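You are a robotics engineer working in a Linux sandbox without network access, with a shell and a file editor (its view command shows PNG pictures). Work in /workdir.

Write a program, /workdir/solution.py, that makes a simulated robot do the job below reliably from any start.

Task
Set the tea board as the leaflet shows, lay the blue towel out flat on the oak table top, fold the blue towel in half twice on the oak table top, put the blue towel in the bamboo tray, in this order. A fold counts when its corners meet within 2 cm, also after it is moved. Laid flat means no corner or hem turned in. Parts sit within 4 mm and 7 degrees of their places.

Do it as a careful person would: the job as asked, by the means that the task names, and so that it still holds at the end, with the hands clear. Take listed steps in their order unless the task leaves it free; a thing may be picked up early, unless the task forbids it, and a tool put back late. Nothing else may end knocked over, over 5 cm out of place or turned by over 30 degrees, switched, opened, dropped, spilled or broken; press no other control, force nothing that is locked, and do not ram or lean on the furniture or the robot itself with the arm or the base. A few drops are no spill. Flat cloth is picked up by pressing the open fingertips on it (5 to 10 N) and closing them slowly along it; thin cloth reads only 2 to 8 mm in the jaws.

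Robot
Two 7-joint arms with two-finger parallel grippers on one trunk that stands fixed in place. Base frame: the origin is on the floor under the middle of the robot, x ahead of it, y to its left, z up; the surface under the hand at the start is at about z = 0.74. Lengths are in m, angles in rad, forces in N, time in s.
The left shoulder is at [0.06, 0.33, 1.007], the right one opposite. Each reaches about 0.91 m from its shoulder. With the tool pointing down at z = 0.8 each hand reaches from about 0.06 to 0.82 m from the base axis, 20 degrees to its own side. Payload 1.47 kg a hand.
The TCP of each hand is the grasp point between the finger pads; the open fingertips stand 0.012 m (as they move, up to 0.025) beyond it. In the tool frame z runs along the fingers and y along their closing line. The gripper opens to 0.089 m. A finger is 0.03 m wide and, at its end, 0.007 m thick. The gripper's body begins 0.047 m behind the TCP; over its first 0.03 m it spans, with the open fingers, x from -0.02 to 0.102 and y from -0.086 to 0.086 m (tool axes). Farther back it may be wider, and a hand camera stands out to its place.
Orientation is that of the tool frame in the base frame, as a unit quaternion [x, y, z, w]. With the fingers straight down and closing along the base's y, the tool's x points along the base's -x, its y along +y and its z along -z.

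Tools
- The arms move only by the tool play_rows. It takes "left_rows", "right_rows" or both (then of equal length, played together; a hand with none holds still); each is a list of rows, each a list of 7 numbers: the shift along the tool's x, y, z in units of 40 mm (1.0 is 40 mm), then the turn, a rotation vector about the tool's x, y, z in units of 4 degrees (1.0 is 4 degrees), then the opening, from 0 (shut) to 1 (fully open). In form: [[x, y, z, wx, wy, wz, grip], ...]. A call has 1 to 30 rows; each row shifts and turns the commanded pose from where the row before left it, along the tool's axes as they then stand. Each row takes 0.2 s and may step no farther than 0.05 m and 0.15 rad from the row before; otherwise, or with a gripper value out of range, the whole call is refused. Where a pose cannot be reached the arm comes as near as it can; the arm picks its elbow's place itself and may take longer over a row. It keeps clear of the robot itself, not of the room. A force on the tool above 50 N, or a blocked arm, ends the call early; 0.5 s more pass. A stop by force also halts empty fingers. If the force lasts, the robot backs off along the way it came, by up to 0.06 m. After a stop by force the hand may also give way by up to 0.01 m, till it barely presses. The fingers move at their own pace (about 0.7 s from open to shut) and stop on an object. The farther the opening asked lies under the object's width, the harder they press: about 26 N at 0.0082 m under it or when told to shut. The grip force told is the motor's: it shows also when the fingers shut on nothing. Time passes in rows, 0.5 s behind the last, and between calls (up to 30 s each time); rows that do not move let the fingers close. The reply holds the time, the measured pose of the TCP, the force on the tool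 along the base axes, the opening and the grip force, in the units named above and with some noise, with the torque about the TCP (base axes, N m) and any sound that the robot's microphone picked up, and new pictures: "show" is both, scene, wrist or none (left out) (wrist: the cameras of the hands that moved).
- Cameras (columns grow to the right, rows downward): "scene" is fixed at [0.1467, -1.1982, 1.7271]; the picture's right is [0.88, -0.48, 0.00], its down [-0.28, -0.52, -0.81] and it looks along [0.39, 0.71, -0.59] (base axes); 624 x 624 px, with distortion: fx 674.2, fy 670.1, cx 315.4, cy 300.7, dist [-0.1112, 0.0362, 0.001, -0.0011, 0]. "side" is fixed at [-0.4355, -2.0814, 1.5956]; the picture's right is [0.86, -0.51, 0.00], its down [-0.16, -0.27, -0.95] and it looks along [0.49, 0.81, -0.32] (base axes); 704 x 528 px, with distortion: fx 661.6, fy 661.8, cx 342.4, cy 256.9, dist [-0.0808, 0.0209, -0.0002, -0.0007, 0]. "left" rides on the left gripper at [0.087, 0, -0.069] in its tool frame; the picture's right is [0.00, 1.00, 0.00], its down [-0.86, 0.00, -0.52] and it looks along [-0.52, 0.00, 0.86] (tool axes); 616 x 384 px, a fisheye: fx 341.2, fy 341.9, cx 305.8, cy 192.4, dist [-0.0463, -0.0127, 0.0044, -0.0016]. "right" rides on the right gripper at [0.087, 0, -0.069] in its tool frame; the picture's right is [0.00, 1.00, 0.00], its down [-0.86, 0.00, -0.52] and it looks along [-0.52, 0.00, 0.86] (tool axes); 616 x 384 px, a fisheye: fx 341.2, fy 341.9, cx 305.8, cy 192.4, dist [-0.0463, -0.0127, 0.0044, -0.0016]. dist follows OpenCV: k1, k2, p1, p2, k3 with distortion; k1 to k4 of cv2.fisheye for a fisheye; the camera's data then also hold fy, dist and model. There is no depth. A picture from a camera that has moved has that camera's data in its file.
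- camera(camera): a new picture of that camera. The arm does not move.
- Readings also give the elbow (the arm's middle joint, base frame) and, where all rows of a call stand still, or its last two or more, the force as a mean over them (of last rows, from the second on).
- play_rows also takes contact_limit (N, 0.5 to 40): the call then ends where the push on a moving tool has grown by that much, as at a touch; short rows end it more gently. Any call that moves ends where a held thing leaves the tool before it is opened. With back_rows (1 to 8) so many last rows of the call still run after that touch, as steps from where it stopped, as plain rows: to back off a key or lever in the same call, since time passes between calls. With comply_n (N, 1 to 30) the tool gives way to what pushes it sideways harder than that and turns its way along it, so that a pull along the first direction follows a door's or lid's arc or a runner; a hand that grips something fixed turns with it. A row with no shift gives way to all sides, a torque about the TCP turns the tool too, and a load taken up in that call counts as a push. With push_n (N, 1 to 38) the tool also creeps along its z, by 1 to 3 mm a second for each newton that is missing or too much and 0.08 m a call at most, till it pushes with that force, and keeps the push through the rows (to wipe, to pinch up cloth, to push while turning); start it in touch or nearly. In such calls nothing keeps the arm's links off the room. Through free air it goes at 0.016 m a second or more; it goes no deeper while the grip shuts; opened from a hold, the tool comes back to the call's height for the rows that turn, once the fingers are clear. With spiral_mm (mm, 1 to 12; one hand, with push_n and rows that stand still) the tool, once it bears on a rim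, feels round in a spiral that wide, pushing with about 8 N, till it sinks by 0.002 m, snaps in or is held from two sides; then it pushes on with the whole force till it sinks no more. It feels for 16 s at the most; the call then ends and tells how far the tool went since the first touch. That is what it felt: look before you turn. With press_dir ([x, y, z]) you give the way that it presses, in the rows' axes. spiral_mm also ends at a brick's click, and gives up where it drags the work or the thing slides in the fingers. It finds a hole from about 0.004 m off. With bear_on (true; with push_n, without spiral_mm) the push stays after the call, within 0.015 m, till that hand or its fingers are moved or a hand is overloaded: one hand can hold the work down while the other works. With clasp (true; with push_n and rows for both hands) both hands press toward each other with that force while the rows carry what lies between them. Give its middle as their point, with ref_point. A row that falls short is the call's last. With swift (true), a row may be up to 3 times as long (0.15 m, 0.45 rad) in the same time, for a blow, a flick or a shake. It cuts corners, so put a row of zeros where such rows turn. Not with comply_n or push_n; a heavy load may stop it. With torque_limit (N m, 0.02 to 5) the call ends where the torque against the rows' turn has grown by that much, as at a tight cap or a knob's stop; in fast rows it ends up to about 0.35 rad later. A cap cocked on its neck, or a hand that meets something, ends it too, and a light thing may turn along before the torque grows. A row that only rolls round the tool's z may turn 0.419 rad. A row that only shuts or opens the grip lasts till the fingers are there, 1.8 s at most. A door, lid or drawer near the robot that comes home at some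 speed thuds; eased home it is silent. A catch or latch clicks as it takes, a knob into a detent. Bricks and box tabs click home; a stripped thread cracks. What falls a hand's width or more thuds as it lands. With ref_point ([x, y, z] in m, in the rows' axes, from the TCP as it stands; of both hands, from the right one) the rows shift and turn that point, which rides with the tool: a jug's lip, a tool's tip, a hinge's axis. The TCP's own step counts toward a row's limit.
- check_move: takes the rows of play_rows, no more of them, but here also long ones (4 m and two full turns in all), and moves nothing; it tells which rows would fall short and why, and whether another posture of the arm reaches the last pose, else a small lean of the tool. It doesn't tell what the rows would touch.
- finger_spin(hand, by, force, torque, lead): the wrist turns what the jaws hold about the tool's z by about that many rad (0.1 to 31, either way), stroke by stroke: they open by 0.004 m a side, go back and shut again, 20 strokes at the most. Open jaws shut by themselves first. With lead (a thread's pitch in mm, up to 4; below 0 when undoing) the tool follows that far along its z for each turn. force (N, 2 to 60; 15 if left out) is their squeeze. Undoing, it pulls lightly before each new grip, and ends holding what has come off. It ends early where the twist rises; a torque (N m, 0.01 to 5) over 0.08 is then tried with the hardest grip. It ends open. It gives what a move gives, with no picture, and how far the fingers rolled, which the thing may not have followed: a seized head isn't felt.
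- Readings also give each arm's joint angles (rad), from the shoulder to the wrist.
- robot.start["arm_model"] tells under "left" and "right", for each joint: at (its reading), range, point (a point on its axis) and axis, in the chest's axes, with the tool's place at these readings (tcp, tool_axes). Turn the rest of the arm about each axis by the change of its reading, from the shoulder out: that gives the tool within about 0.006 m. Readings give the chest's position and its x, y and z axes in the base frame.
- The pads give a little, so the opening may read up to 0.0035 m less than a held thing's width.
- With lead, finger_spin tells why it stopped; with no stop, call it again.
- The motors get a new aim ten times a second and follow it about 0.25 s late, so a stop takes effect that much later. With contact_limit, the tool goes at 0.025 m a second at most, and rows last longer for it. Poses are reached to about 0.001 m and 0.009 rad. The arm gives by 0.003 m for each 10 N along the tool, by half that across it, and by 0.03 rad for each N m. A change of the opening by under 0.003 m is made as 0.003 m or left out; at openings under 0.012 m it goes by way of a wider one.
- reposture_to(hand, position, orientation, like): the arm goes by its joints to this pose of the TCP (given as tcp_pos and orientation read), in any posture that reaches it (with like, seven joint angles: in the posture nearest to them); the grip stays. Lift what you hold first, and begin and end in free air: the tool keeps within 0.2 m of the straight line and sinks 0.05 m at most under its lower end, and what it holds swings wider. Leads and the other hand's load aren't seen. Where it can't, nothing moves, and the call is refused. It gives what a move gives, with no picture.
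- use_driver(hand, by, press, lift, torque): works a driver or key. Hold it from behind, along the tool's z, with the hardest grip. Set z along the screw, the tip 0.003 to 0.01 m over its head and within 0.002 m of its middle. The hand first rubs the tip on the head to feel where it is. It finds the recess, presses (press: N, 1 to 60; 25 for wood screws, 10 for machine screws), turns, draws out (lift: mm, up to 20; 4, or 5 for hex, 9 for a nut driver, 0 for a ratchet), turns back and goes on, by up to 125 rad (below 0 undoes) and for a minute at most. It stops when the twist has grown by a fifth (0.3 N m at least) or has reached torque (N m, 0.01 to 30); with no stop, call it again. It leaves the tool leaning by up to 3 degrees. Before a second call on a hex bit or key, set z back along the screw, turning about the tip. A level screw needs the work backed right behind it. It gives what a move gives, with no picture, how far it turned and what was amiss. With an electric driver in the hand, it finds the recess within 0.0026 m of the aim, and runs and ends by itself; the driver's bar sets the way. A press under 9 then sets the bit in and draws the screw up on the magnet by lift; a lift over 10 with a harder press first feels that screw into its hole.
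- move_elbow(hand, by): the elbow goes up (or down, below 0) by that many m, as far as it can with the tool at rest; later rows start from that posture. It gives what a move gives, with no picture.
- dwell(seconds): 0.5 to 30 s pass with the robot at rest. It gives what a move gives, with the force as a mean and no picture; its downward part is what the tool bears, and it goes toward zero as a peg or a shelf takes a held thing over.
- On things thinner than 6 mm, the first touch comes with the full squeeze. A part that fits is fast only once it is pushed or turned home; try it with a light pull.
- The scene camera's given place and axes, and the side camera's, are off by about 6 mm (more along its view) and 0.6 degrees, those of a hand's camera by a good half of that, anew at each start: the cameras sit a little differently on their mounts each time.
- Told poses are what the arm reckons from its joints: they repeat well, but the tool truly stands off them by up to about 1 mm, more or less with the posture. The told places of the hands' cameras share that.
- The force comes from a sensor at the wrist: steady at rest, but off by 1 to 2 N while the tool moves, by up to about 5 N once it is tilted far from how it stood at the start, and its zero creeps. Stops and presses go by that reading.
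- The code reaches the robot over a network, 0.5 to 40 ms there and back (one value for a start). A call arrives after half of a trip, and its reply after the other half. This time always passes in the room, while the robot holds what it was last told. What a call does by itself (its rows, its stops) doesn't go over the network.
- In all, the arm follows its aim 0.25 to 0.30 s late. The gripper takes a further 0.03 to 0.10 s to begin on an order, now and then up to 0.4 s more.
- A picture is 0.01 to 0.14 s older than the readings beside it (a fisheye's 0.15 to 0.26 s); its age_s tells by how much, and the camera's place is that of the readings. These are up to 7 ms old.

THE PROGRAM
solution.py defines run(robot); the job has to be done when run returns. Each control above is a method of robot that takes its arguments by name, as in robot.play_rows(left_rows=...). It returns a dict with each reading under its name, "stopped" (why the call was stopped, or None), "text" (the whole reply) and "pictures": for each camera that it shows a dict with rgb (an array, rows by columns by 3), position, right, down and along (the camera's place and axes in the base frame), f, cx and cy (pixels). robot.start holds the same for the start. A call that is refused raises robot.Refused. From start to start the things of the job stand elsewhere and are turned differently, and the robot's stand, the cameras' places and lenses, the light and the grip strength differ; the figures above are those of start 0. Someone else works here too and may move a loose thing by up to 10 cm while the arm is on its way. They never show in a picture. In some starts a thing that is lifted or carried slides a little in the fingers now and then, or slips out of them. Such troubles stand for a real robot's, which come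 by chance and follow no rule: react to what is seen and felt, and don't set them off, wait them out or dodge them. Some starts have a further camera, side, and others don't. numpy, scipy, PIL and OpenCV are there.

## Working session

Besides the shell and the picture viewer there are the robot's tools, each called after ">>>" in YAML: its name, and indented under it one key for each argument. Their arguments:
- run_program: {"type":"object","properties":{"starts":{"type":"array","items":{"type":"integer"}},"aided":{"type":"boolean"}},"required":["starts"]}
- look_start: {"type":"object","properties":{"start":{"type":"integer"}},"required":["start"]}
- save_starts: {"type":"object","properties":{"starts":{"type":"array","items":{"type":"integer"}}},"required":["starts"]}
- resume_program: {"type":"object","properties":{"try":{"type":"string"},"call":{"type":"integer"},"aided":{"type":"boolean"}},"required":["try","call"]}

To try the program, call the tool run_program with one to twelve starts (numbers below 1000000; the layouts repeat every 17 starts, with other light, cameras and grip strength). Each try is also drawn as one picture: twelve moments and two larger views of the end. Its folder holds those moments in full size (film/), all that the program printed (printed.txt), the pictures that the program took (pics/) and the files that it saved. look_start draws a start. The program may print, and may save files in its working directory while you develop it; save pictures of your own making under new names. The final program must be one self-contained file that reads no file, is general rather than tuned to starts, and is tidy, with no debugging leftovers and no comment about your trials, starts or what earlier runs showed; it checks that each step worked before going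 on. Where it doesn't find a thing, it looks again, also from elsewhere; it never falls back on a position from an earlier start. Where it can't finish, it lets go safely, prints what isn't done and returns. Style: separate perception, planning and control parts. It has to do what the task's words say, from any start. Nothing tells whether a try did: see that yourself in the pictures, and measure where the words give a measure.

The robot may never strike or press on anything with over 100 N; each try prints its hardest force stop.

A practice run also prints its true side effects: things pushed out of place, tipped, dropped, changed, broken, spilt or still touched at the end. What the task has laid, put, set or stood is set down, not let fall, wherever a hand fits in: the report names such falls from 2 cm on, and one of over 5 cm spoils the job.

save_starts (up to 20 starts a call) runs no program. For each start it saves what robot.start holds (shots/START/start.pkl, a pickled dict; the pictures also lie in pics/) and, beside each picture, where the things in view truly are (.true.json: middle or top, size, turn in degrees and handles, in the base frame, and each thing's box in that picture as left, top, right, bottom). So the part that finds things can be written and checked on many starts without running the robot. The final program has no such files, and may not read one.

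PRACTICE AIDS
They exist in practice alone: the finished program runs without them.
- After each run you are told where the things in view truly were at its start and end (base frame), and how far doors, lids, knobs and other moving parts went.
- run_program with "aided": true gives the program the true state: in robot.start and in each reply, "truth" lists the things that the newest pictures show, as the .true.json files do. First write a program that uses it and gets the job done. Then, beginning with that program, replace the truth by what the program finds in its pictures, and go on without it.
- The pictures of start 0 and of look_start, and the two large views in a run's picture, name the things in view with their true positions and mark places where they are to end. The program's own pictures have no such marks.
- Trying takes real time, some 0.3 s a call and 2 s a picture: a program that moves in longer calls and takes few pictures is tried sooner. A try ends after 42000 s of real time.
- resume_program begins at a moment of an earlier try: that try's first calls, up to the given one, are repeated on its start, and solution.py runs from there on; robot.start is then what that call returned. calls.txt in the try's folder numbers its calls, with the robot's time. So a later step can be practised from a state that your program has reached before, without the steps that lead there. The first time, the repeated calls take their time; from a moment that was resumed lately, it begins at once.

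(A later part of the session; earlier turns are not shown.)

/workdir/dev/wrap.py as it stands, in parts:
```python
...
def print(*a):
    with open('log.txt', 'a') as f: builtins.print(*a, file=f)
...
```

View /tmp/a.png

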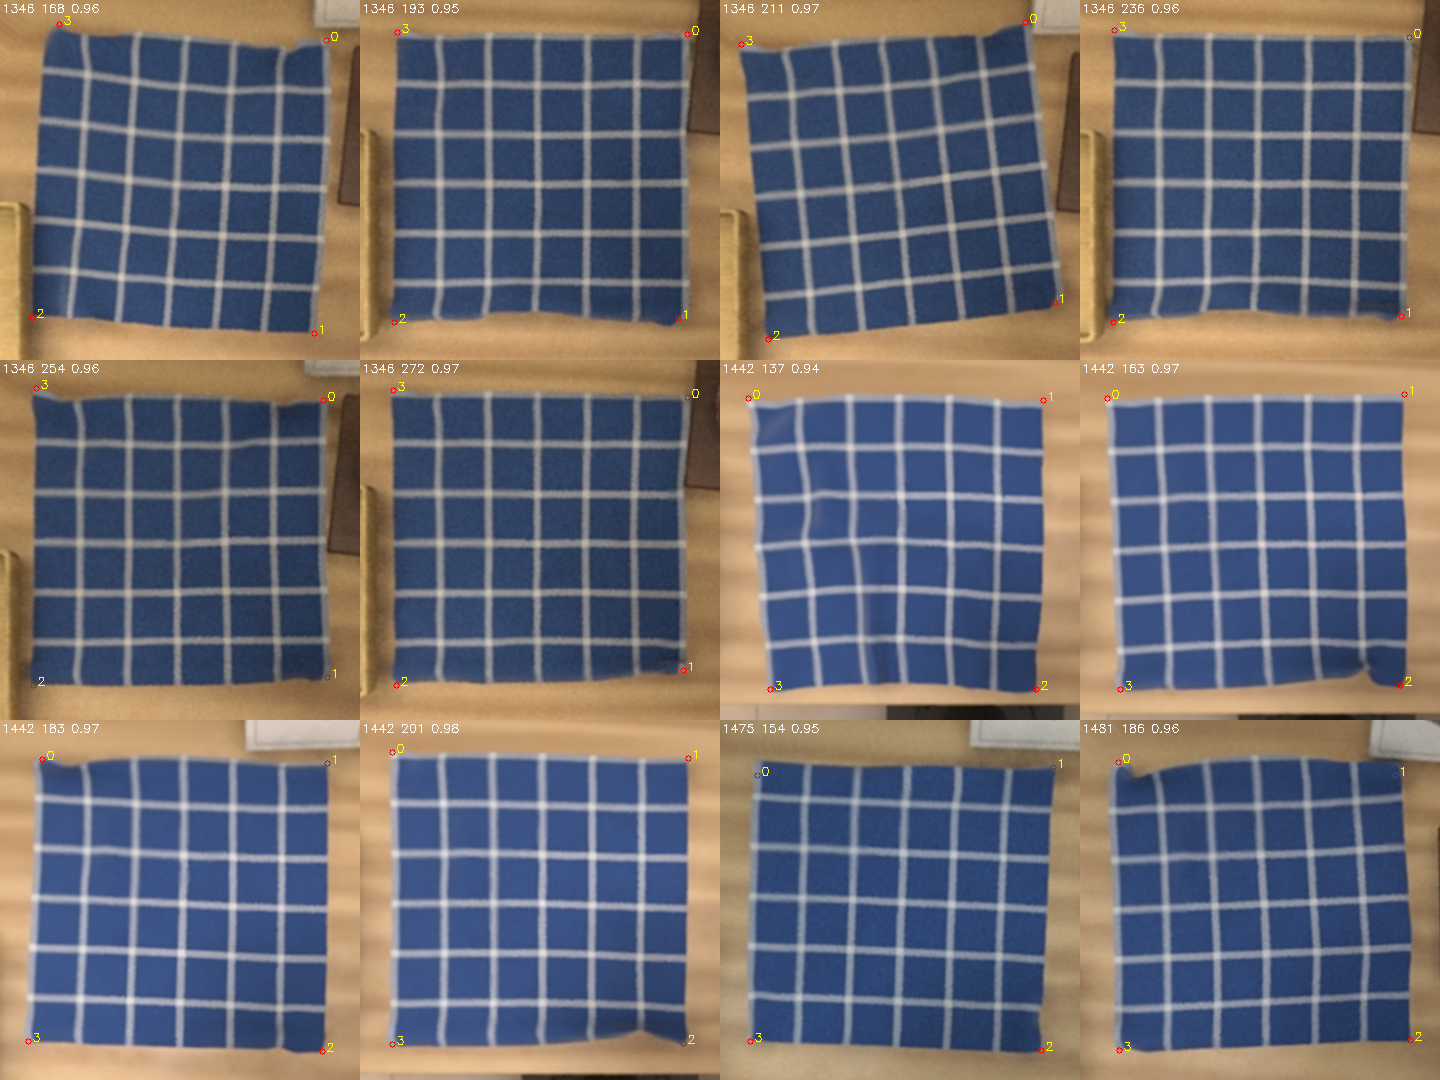

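```bash
cd /workdir; python3 - <<'E'
import glob,re
n=0
for run in ('028','029','030','032'):
  for r in sorted(glob.glob(f'runs/{run}_start*'),key=lambda r:int(r.split('start')[1])):
    T=[l for l in open(r+'/trace.txt') if l[:1].isdigit()]
    last={}
    for l in T:
        w=l.split()
        if ' camera ' in l: continue
        ops={h:float(o)*1000 for h,o in re.findall(r'\| (\w) \[.*?op([\d.]+)',l)}
        zs={h:float(z) for h,z in re.findall(r'\| (\w) \[[^,]*,[^,]*, ([\d.]+)\]',l)}
        if 'carry' in w[3] or (len(w)>3 and '_call' in w[3] and 'carry' in l):
            n+=1
        lost=[h for h in ops if ops[h]<0.7 and 0.7<last.get(h,0)<15]
        if lost and int(w[0])>115: print(run,r.split('start')[1],w[0],w[3],{h:(last.get(h),ops[h],round(zs[h]-.74,2)) for h in ops}, l[l.find('stopped'):][:50] if 'stopped' in l else '')
        last.update(ops)
print(sum(open(f).read().count('    hang ') for run in ('028','029','030','032') for f in glob.glob(f'runs/{run}_start*/log.txt')))
E
```

```text
028 462 396 g/hang/carry {'l': (2.4, 2.4, 0.13), 'r': (8.1, 0.0, 0.13)} stopped in row 4 (right hand): the held thing left
028 480 215 g/hang/carry {'l': (7.9, 0.0, 0.14), 'r': (10.0, 9.6, 0.14)} stopped in row 4 (left hand): the held thing left 
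028 480 230 g/hang/carry {'l': (7.6, 0.0, 0.11), 'r': (8.4, 0.0, 0.11)} stopped in row 3 (left hand): the held thing left 
028 480 241 g/hang/carry {'l': (7.2, 0.0, 0.11)} stopped in row 3 (left hand): the held thing left 
028 480 256 g/hang/carry {'l': (6.7, 1.9, 0.11), 'r': (6.5, 0.0, 0.11)} stopped in row 3 (right hand): the held thing left
028 480 271 g/hang/carry {'l': (6.7, 2.9, 0.1), 'r': (7.2, 0.0, 0.11)} stopped in row 3 (right hand): the held thing left
028 480 299 g/hang/carry {'l': (7.9, 0.0, 0.11), 'r': (10.3, 10.0, 0.11)} stopped in row 3 (left hand): the held thing left 
028 519 329 g/hang/carry {'l': (8.4, 0.0, 0.11), 'r': (5.6, 4.0, 0.11)} stopped in row 3 (left hand): the held thing left 
028 538 317 g/hang/carry {'l': (10.8, 10.4, 0.1), 'r': (7.2, 0.0, 0.1)} stopped in row 3 (right hand): the held thing left
028 574 281 g/hang/carry {'l': (7.1000000000000005, 0.0, 0.1)} stopped in row 3 (left hand): the held thing left 
028 574 311 g/hang/carry {'l': (8.4, 0.0, 0.11), 'r': (7.1000000000000005, 2.3, 0.11)} stopped in row 3 (left hand): the held thing left 
028 593 178 g/hang/carry {'l': (5.4, 0.0, 0.14), 'r': (2.4, 2.4, 0.14)} stopped in row 4 (left hand): the held thing left 
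028 593 193 g/hang/carry {'l': (2.4, 2.4, 0.13), 'r': (7.5, 0.0, 0.13)} stopped in row 4 (right hand): the held thing left
029 620 155 hang_and_lay/stretch/carry {'l': (3.9, 3.9, 0.34), 'r': (6.5, 0.0, 0.34)} stopped in row 20 (right hand): the force on the t
029 640 246 g/hang/carry {'l': (7.5, 0.0, 0.14), 'r': (2.3, 2.3, 0.14)} stopped in row 4 (left hand): the held thing left 
029 640 261 g/hang/carry {'l': (2.9, 2.9, 0.12), 'r': (8.5, 0.0, 0.12)} stopped in row 3 (right hand): the held thing left
029 682 140 g/hang/carry {'l': (6.4, 2.4, 0.13), 'r': (7.6, 0.0, 0.13)} stopped in row 4 (right hand): the held thing left
029 682 254 g/hang/carry {'l': (2.4, 2.4, 0.13), 'r': (7.1000000000000005, 0.0, 0.13)} stopped in row 4 (right hand): the held thing left
029 682 322 g/hang/carry {'r': (6.8999999999999995, 0.0, 0.14)} stopped in row 4 (right hand): the held thing left
029 718 139 g/hang/carry {'r': (8.4, 0.0, 0.14)} stopped in row 4 (right hand): the held thing left
029 778 306 g/hang/carry {'l': (2.4, 2.4, 0.12), 'r': (8.4, 0.0, 0.12)} stopped in row 3 (right hand): the held thing left
029 797 296 g/hang/carry {'l': (6.5, 3.2, 0.13), 'r': (5.6, 0.0, 0.13)} stopped in row 4 (right hand): the held thing left
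029 797 325 g/hang/carry {'r': (7.6, 0.0, 0.15)} stopped in row 4 (right hand): the held thing left
030 866 203 g/hang/carry {'r': (5.6, 0.0, 0.4)} 
032 1327 291 hang/carry/_call {'l': (2.4, 2.0, 0.15), 'r': (8.4, 0.0, 0.15)} stopped in row 4 (right hand): the held thing left
032 1388 151 hang/carry/_call {'l': (9.5, 9.5, 0.12), 'r': (8.4, 0.0, 0.11)} stopped in row 3 (right hand): the held thing left
032 1442 208 hang/carry/_call {'l': (2.9, 2.9, 0.14), 'r': (8.5, 0.0, 0.14)} stopped in row 4 (right hand): the held thing left
032 1481 142 hang/carry/_call {'l': (5.6, 0.0, 0.13), 'r': (2.7, 2.7, 0.13)} stopped in row 4 (left hand): the held thing left 
032 1504 261 stretch/carry/_call {'l': (2.8, 2.8, 0.35), 'r': (7.6, 0.0, 0.35)} stopped in row 6 (right hand): the held thing left
506
```

```bash
cd /workdir; cp -r parts old/parts_032; cat parts/50_control.py parts/60_station.py; cat parts/25_tray_sight.py | head -36; cat dev/mock.py | head -80
```

```text
# ---------------------------------------------------------------- control

class Arms:
    """Turns poses into rows, and keeps the newest readings."""

    ROW_TIME = 0.2
    ROW_TURN = 0.145

    def __init__(self, robot):
        self.robot = robot
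        self.reading = robot.start
        self.yaw = {"left": 0.0, "right": 0.0}
        self.grip = {hand: min(1.0, self.opening(hand) / MAX_OPENING) for hand in self.yaw}

    def pose(self, hand):
        axes = Rotation.from_quat(self.reading[hand + "_orientation"]).as_matrix()
        return Pose.from_axes(self.reading[hand + "_tcp_pos"], axes, self.yaw[hand])

    def opening(self, hand):
        return self.reading[hand + "_opening"]

    def force(self, hand):
        return np.array(self.reading[hand + "_force"])

    def move(self, paths, speed=0.22, openings=None, rest=0, **options):
        """Takes the hands through their waypoints together; True if nothing stopped them."""
        tracks = {hand: [self.pose(hand)] for hand in paths}
        for goals in zip(*paths.values()):
            legs = [(tracks[hand][-1], goal) for hand, goal in zip(paths, goals)]
            count = max(self._rows_needed(a, b, speed) for a, b in legs)
            for hand, (a, b) in zip(paths, legs):
                tracks[hand] += [a.toward(b, (i + 1) / count) for i in range(count)]
        for hand, width in (openings or {}).items():
            self.grip[hand] = float(np.clip(width / MAX_OPENING, 0, 1))
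        tracks = {hand: track + track[-1:] * rest for hand, track in tracks.items()}
        grips = {hand: [self.grip[hand]] * (len(track) - 1) for hand, track in tracks.items()}
        return self.play(tracks, grips, **options)

    def go(self, hand, *waypoints, opening=None, **options):
        openings = None if opening is None else {hand: opening}
        return self.move({hand: waypoints}, openings=openings, **options)

    def jaws(self, openings, rows=1, before=0, after=0, shifts=None, **options):
        """Changes the openings evenly over some rows, while the hands rest or move by their shifts."""
        tracks, grips = {}, {}
        for hand, width in openings.items():
            first, last = self.grip[hand], float(np.clip(width / MAX_OPENING, 0, 1))
            shares = np.clip(np.arange(-before, rows + after + 1) / rows, 0, 1)
            grips[hand] = [float(np.clip(first + share * (last - first), 0, 1)) for share in shares[1:]]
            tracks[hand] = [self.pose(hand).shifted(share * (shifts[hand] if shifts else 0.0)) for share in shares]
            self.grip[hand] = last
        return self.play(tracks, grips, **options)

    def play(self, tracks, grips, **options):
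        """Plays tracks of poses. Where an arm falls short, it tries again with its elbow raised."""
        done, total, setbacks = 0, len(next(iter(grips.values()))), 0
        while done < total:
            end = min(done + 30, total)
            rows = {hand + "_rows": [self._row(a, b, grip) for a, b, grip in
                                     zip(track[done:end], track[done + 1:], grips[hand][done:])]
                    for hand, track in tracks.items()}
            unhindered = self._call(self.robot.play_rows, **rows, **options)
            reached = {hand: self._follow(hand, track, done, end) for hand, track in tracks.items()}
            if not unhindered:
                return False
            short = [hand for hand in tracks if hand + " hand out of reach" in self.reading["text"]]
            if short:
                setbacks += 1
                if setbacks > 2:
                    return False
                for hand in short:
                    self.raise_elbow(hand, 0.0)
                end = min(min(reached.values()), total - 1)
                if not self._rejoin({hand: track[end] for hand, track in tracks.items()}):
                    return False
            done = end
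        return True

    def raise_elbow(self, hand, leeway=0.13):
        """Turning the hand makes the elbow drift sideways and down; this brings it back."""
        if abs(self.elbow_outward(hand)) > leeway:
            self._call(self.robot.move_elbow, hand=hand, by=0.25)

    def elbow_outward(self, hand):
        """How far the elbow is beside the line from the shoulder to the wrist, away from the trunk."""
        pose = self.pose(hand)
        wrist = pose.p - 0.247 * pose.axes[:, 2] - SHOULDER[hand]
        elbow = np.array(self.reading[hand + "_elbow"]) - SHOULDER[hand]
        return math.copysign(1, SHOULDER[hand][1]) * elbow[:2] @ left_of(unit(wrist[:2]))

    def wound_up(self, hand):
        return max(abs(angle) for angle in self.reading[hand + "_joint angles"][0:5:2]) > 2.2

    def reposture(self, hand, pose, swing=0.0):
        """Goes to a pose in free air by the joints, into an easy posture."""
        arrived = self._call(self.robot.reposture_to, hand=hand, position=pose.p.tolist(),
                             orientation=Rotation.from_matrix(pose.axes).as_quat().tolist(), like=easy_posture(hand, pose, swing))
        if arrived:
            self.yaw[hand] = pose.yaw
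        return arrived

    def _call(self, control, **arguments):
        """True if a call ran to its end. One that is refused may have been broken off, so the readings are renewed."""
        try:
            self.reading = control(**arguments)
        except self.robot.Refused:
            self.reading = self.robot.dwell(seconds=0.5)
            return False
        return not self.reading["stopped"]

    def _follow(self, hand, track, first, last):
        """The index of the pose that the hand has come to; it also tells the yaw's whole turns."""
        here = self.pose(hand)
        index = min(range(last, first - 1, -1),
                    key=lambda i: norm(track[i].p - here.p) + 0.1 * abs(wrap(track[i].yaw - here.yaw)))
        self.yaw[hand] = track[index].yaw
        return index

    def _rejoin(self, poses):
        rows = {}
        for hand, goal in poses.items():
            steps = [self.pose(hand).toward(goal, t) for t in np.linspace(0, 1, 5)]
            rows[hand + "_rows"] = [self._row(a, b, self.grip[hand]) for a, b in zip(steps, steps[1:])]
        return self._call(self.robot.play_rows, **rows) and "out of reach" not in self.reading["text"]

    def _rows_needed(self, a, b, speed):
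        turn = abs(b.yaw - a.yaw) + norm(b.lean - a.lean)
        return max(1, math.ceil(norm(b.p - a.p) / (speed * self.ROW_TIME) - 0.02), math.ceil(turn / self.ROW_TURN))

    @staticmethod
    def _row(a, b, grip):
        shift = a.axes.T @ (b.p - a.p) / 0.04
        turn = Rotation.from_matrix(a.axes.T @ b.axes).as_rotvec() / math.radians(4)
        return [float(v) for v in (*shift, *turn, grip)]


# ---------------------------------------------------------------- the robot at its table

class Unfinished(Exception):
    """A step that could not be done."""


class Station:
    """The arms, their cameras and what is known of the table."""

    TRAVEL = 0.2            # height over the table at which an empty hand is above everything

    def __init__(self, robot):
        self.robot = robot
        self.arms = Arms(robot)
        self.mounts = {"left": np.zeros(6), "right": np.zeros(6)}
        self.z = 0.74
        self.table = TableMap()

    def view(self, hand):
        picture = self.robot.camera(camera=hand)["pictures"][hand]
        return View(picture, self.arms.pose(hand), self.arms.opening(hand), self.mounts[hand])

    def travel(self, poses, openings=None, rest=0, ceiling=None):
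        """Moves empty hands to poses, by way of a height that clears the things on the table."""
        level = self.z + (ceiling or self.TRAVEL)
        for hand in filter(self.arms.wound_up, poses):
            self.unwind(hand)
        for _ in range(2):
            starts = {hand: self.arms.pose(hand) for hand in poses}
            far = any(norm((pose.p - starts[hand].p)[:2]) > 0.02 or abs(pose.yaw - starts[hand].yaw) > 0.2
                      for hand, pose in poses.items())
            stops = [stop for stop in (starts, poses) if far and min(pose.p[2] for pose in stop.values()) < level - 0.005]
            ways = {hand: [stop[hand].at_height(max(level, stop[hand].p[2])) for stop in stops] + [pose]
                    for hand, pose in poses.items()}
            ways = {hand: [within_reach(hand, pose) for pose in way] for hand, way in ways.items()}
            if self.arms.move(ways, speed=0.24, openings=openings, rest=rest):
                for hand in poses:
                    self.arms.raise_elbow(hand)
                return True
            for hand in poses:
                self.unwind(hand)
        return False

    def unwind(self, hand):
        """Draws an empty hand back into free air and gives its arm an easy posture there."""
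        here, home = self.arms.pose(hand), self.home(hand)
        level, out = max(here.p[2], self.z + self.TRAVEL), (here.p - SHOULDER[hand])[:2]
        if not self.arms.go(hand, within_reach(hand, here.at_height(level))) and norm(out) < 0.36:
            roomier = Pose(at(SHOULDER[hand][:2] + 0.36 * unit(out), self.arms.pose(hand).p[2] + 0.02), home.yaw)
            if self.arms.go(hand, roomier, speed=0.025, contact_limit=4):
                self.arms.go(hand, roomier.at_height(level))
        self.arms.go(hand, replace(self.arms.pose(hand), p=(here.p + home.p) / 2).at_height(home.p[2]))
        self.arms.reposture(hand, home)

    def swing_elbow_out(self, hand):
        """Close to its shoulder, a hand only gets down to the table with the elbow away from the trunk."""
        here = self.arms.pose(hand)
        if norm((here.p - SHOULDER[hand])[:2]) < NEAREST and self.arms.elbow_outward(hand) < 0.02:
            high = here.at_height(self.z + self.TRAVEL)
            if self.arms.go(hand, high) and self.arms.reposture(hand, high, swing=0.45):
                self.arms.go(hand, here, rest=2)

    def home(self, hand, aside=0.0):
        place = np.array([0.36, SHOULDER[hand][1] + math.copysign(aside, SHOULDER[hand][1]), self.z + 0.3])
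        return Pose(place, allowed_yaw(hand, place, self.arms.pose(hand).yaw))

    def look_from(self, hand, pose, opening=None, ceiling=None):
        self.travel({hand: pose}, None if opening is None else {hand: opening}, rest=2, ceiling=ceiling)
        return self.view(hand)

# ---------------------------------------------------------------- perception: the tray

TRAY_HALF, TRAY_RIM, TRAY_FLOOR = 0.1, 0.022, 0.005


@dataclass
class Tray:
    middle: np.ndarray
    yaw: float
    quality: float = 0.0

    def rim(self, count=30):
        """Points along the middle of the rim, and the ways out from them."""
        outs = np.repeat(turned(spokes(4), self.yaw), count, axis=0)
        along = np.tile(np.linspace(-1, 1, count), 4)[:, None] * turned(outs, math.pi / 2)
        return self.middle + TRAY_HALF * (outs + along), outs

    def beyond(self, points):
        """How far points lie outside the rim; negative inside."""
        return np.max(abs(turned(np.asarray(points)[..., :2] - self.middle, -self.yaw)), -1) - TRAY_HALF


def rim_contrast(view, points, outs, z):
    """How much lighter wood is at points than beside them, where a wall would face the camera."""
    toward = np.sign(np.sum((view.place[:2] - points) * outs, -1, keepdims=True))
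    (top, seen), (wall, seen_too) = (view.sample(at(points + toward * outs * by, z + TRAY_RIM)) for by in (0.0, 0.0055))
    wooden = (np.minimum(top[..., 2], wall[..., 2]) > -0.14) & (np.maximum(top[..., 1], wall[..., 1]) < 0.11)
    usable = seen & seen_too & (np.minimum(top[..., 2], wall[..., 2]) > -0.3)
    return np.tanh((top[..., 0] - wall[..., 0]) / 0.15) * (wooden & usable), usable


def fit_tray(view, tray, z, least=30):
    """Measures a tray near where it was; its quality is the share of the rim in view that fits."""
    def contrast(values):
        return rim_contrast(view, *Tray(values[:2], values[2]).rim(), z)
"""Kinematic stand-in for the robot with a drawn table; catches Python errors. usage: mock.py START [state]"""
import sys, os, pickle, json, shutil, numpy as np, cv2
from scipy.spatial.transform import Rotation
S = int(sys.argv[1]); d = f'/tmp/mock_start{S}'; shutil.rmtree(d, ignore_errors=True); os.makedirs(d + '/pics'); os.chdir(d)
G = {}; exec(compile(open('/workdir/solution.py').read(), 'solution.py', 'exec'), G)
sys.path.insert(0, '/workdir/dev')
import glob
truth = []
for f in glob.glob(f'/workdir/shots/{S}/pics/*.true.json'):
    for t in json.load(open(f))['things']:
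        if not any(o['name'] == t['name'] and o.get('centre') == t.get('centre') for o in truth): truth.append(t)
tw = [t for t in truth if t['name'] == 'blue towel'][0]; cx, cy, _ = [t for t in truth if t['name'] == 'oak table top'][0]['top']
SHAPES = [[(0, .18), (-.1, -.05), (0, -.18), (.03, 0)], [(0, .18), (-.1, -.05), (0, -.18), (.1, -.05)], [(-.146, .146), (-.146, -.146), (.146, -.146), (.146, .146)]]
LAYS = []
_lay = G['ClothHands'].lay_down
def lay_down(self, lay, speed):
    assert len(LAYS) < 8
    LAYS.append(lay); return _lay(self, lay, speed)
G['ClothHands'].lay_down = lay_down
class R:
    class Refused(Exception): pass
    def __init__(s):
        s.start = pickle.load(open(f'/workdir/shots/{S}/start.pkl', 'rb')); s.start['truth'] = truth; s.r = dict(s.start); s.n = 0; s.stage = -1; s.shut = False; s.next()
        s.r['stopped'] = None; s.r['text'] = ''
    def next(s):
        s.stage += 1 + (s.stage == 4); m = np.array([cx - .15, cy + .09])
        sq = np.array(SHAPES[2])
        if os.environ.get("STAGE") and s.stage == 0: s.stage = int(os.environ["STAGE"])
        if s.stage == 0: s.poly = m + np.array([(0, .12), (-.08, 0.04), (-.06, -.03), (0, -.08), (.06, -.03), (.08, .04)]); C = [m, m, m, s.poly[0]]
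        elif s.stage == 1: s.poly = m + np.array([(0.0, .18), (-.1, -.08), (0, -.18), (.1, -.08)]) @ np.array([[.8, -.6], [.6, .8]]); C = [m, s.poly[2], m, s.poly[0]]
        elif s.stage == 2: s.poly = m + sq * [0.7, 1]; C = [s.poly[0], s.poly[1], m, m]
        elif s.stage == 3: s.poly = (LAYS[-1].middle + G['turned'](sq, LAYS[-1].way)) if LAYS else m + sq; C = s.poly
        elif s.stage in (4, 5): s.poly = LAYS[-1].middle + G['turned'](sq * [.5, 1], LAYS[-1].way) if s.stage == 4 else s.poly; C = s.poly[[0, 1, 1, 0]]
        elif s.stage == 6: s.poly = LAYS[-1].middle + G['turned'](sq * .5 + [.05, 0], LAYS[-1].way); C = s.poly[[0] * 4]
        else: s.poly = np.array([cx - .185, cy + .35]) + sq * .5; C = s.poly[[0] * 4]
        tw['own_corners'] = [[*p, 0.741] for p in np.array(C).tolist()]; tw['lies_open'] = 1.0 if s.stage == 3 else 0.5
    def play_rows(s, left_rows=None, right_rows=None, **k):
        s.r = dict(s.r)
        assert not (left_rows and right_rows) or len(left_rows) == len(right_rows)
        was = s.shut
        for h, rows in (('left', left_rows), ('right', right_rows)):
            if not rows: continue
            assert 1 <= len(rows) <= 30
            p = np.array(s.r[h + '_tcp_pos']); M = Rotation.from_quat(s.r[h + '_orientation'])
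            for r in rows:
                assert np.linalg.norm(r[:3]) * .04 <= .0501 and np.radians(np.linalg.norm(r[3:6]) * 4) <= .1501 and 0 <= r[6] <= 1, r
                p = p + M.apply(np.array(r[:3]) * .04); M = M * Rotation.from_rotvec(np.radians(np.array(r[3:6]) * 4))
                assert p[2] > 0.75, p
            s.r[h + '_tcp_pos'] = np.round(p, 4).tolist(); s.r[h + '_orientation'] = M.as_quat().tolist(); s.r[h + '_opening'] = max(0.002, rows[-1][6] * .089); s.r[h + '_elbow'] = (G['SHOULDER'][h] + [0, 0, .3]).tolist()
            s.shut = rows[-1][6] == 0 and (s.shut or ('push_n' in k and rows[0][6] > 0) or (s.stage >= 5 and rows[0][6] > 0.3))
            st = G['arm_stretch'](h, G['Pose'].from_axes(p, M.as_matrix(), 0))
            if st > 0.64: print('STRETCH', h, p, st)
        if was and not s.shut: s.next()
        s.r['time'] += 0.5 + 0.2 * len(left_rows or right_rows)
        return s.r
    def reposture_to(s, hand, position, orientation, like=None):
        s.r = dict(s.r); s.r[hand + '_tcp_pos'] = position; s.r[hand + '_orientation'] = orientation; return s.r
    def move_elbow(s, **k): return s.r
    def dwell(s, **k): return s.r
    def check_move(s, **k): return {'text': 'every row is in reach'}
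    def camera(s, camera):
        pic = dict(s.start['pictures'][camera]); pic['rgb'] = np.full((384, 616, 3), (180, 140, 90), np.uint8)
        v = G['View'](pic, G['Pose'].from_axes(s.r[camera + '_tcp_pos'], Rotation.from_quat(s.r[camera + '_orientation']).as_matrix(), 0), 0.089, np.zeros(6))
        pts = np.vstack([np.linspace(a, b, 20) for a, b in zip(s.poly, np.roll(s.poly, -1, 0))])
        cv2.fillPoly(pic['rgb'], [np.round(v.project(G['at'](pts, .742))).astype(np.int32)], (50, 75, 130))
        s.n += 1; cv2.imwrite('pics/%03d_%s.png' % (s.n, camera), pic['rgb'][..., ::-1])
        return {'pictures': {camera: pic}, 'truth': truth}
def mock_tea(tea):
    b = [t for t in truth if t['name'] == 'tea board'][0]
    tea.board = B = G['Board'](G['at'](b['centre'][:2], 0.74), np.radians(b['yaw']))
    tea.placed = [G['Thing'](G['POT'], B.point(G['POT_SEAT']), 1, B.yaw + np.pi / 2)] + [G['Thing'](G['CUP'], B.point(c)) for c in G['CUP_SEATS']]
    M = G['MAP_GRID']; tea.station.table.top = (abs(M[..., 0] - cx) < .32) & (abs(M[..., 1] - cy) < .505)
    T = tea.station.table; T.add = lambda *a: None; T.top &= ~((M[..., 0] > cx + .12) & (M[..., 1] < cy)); T.seen[:] = True; T.oak, T.other = T.top * 1.0, ~T.top * 1.0
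G['MOCK_TEA'] = mock_tea
G['find_tray'] = lambda *a: G['Tray'](np.array([cx - .185, cy + .35]), 0.0, 1.0)
G['fit_tray'] = lambda *a: G['Tray'](np.array([cx - .185, cy + .35]), 0.0, 1.0)
G['run'](R()); print(''.join(l[:170].split('open 0.')[0].split('open 1.')[0].rstrip() + '\n' for l in open('log.txt') if len(sys.argv) < 3 or l.startswith(('Trace', '  File', 'FOLD', 'STOW')) or 'Error' in l or (' hang' in l and 'lay' in l)))
```

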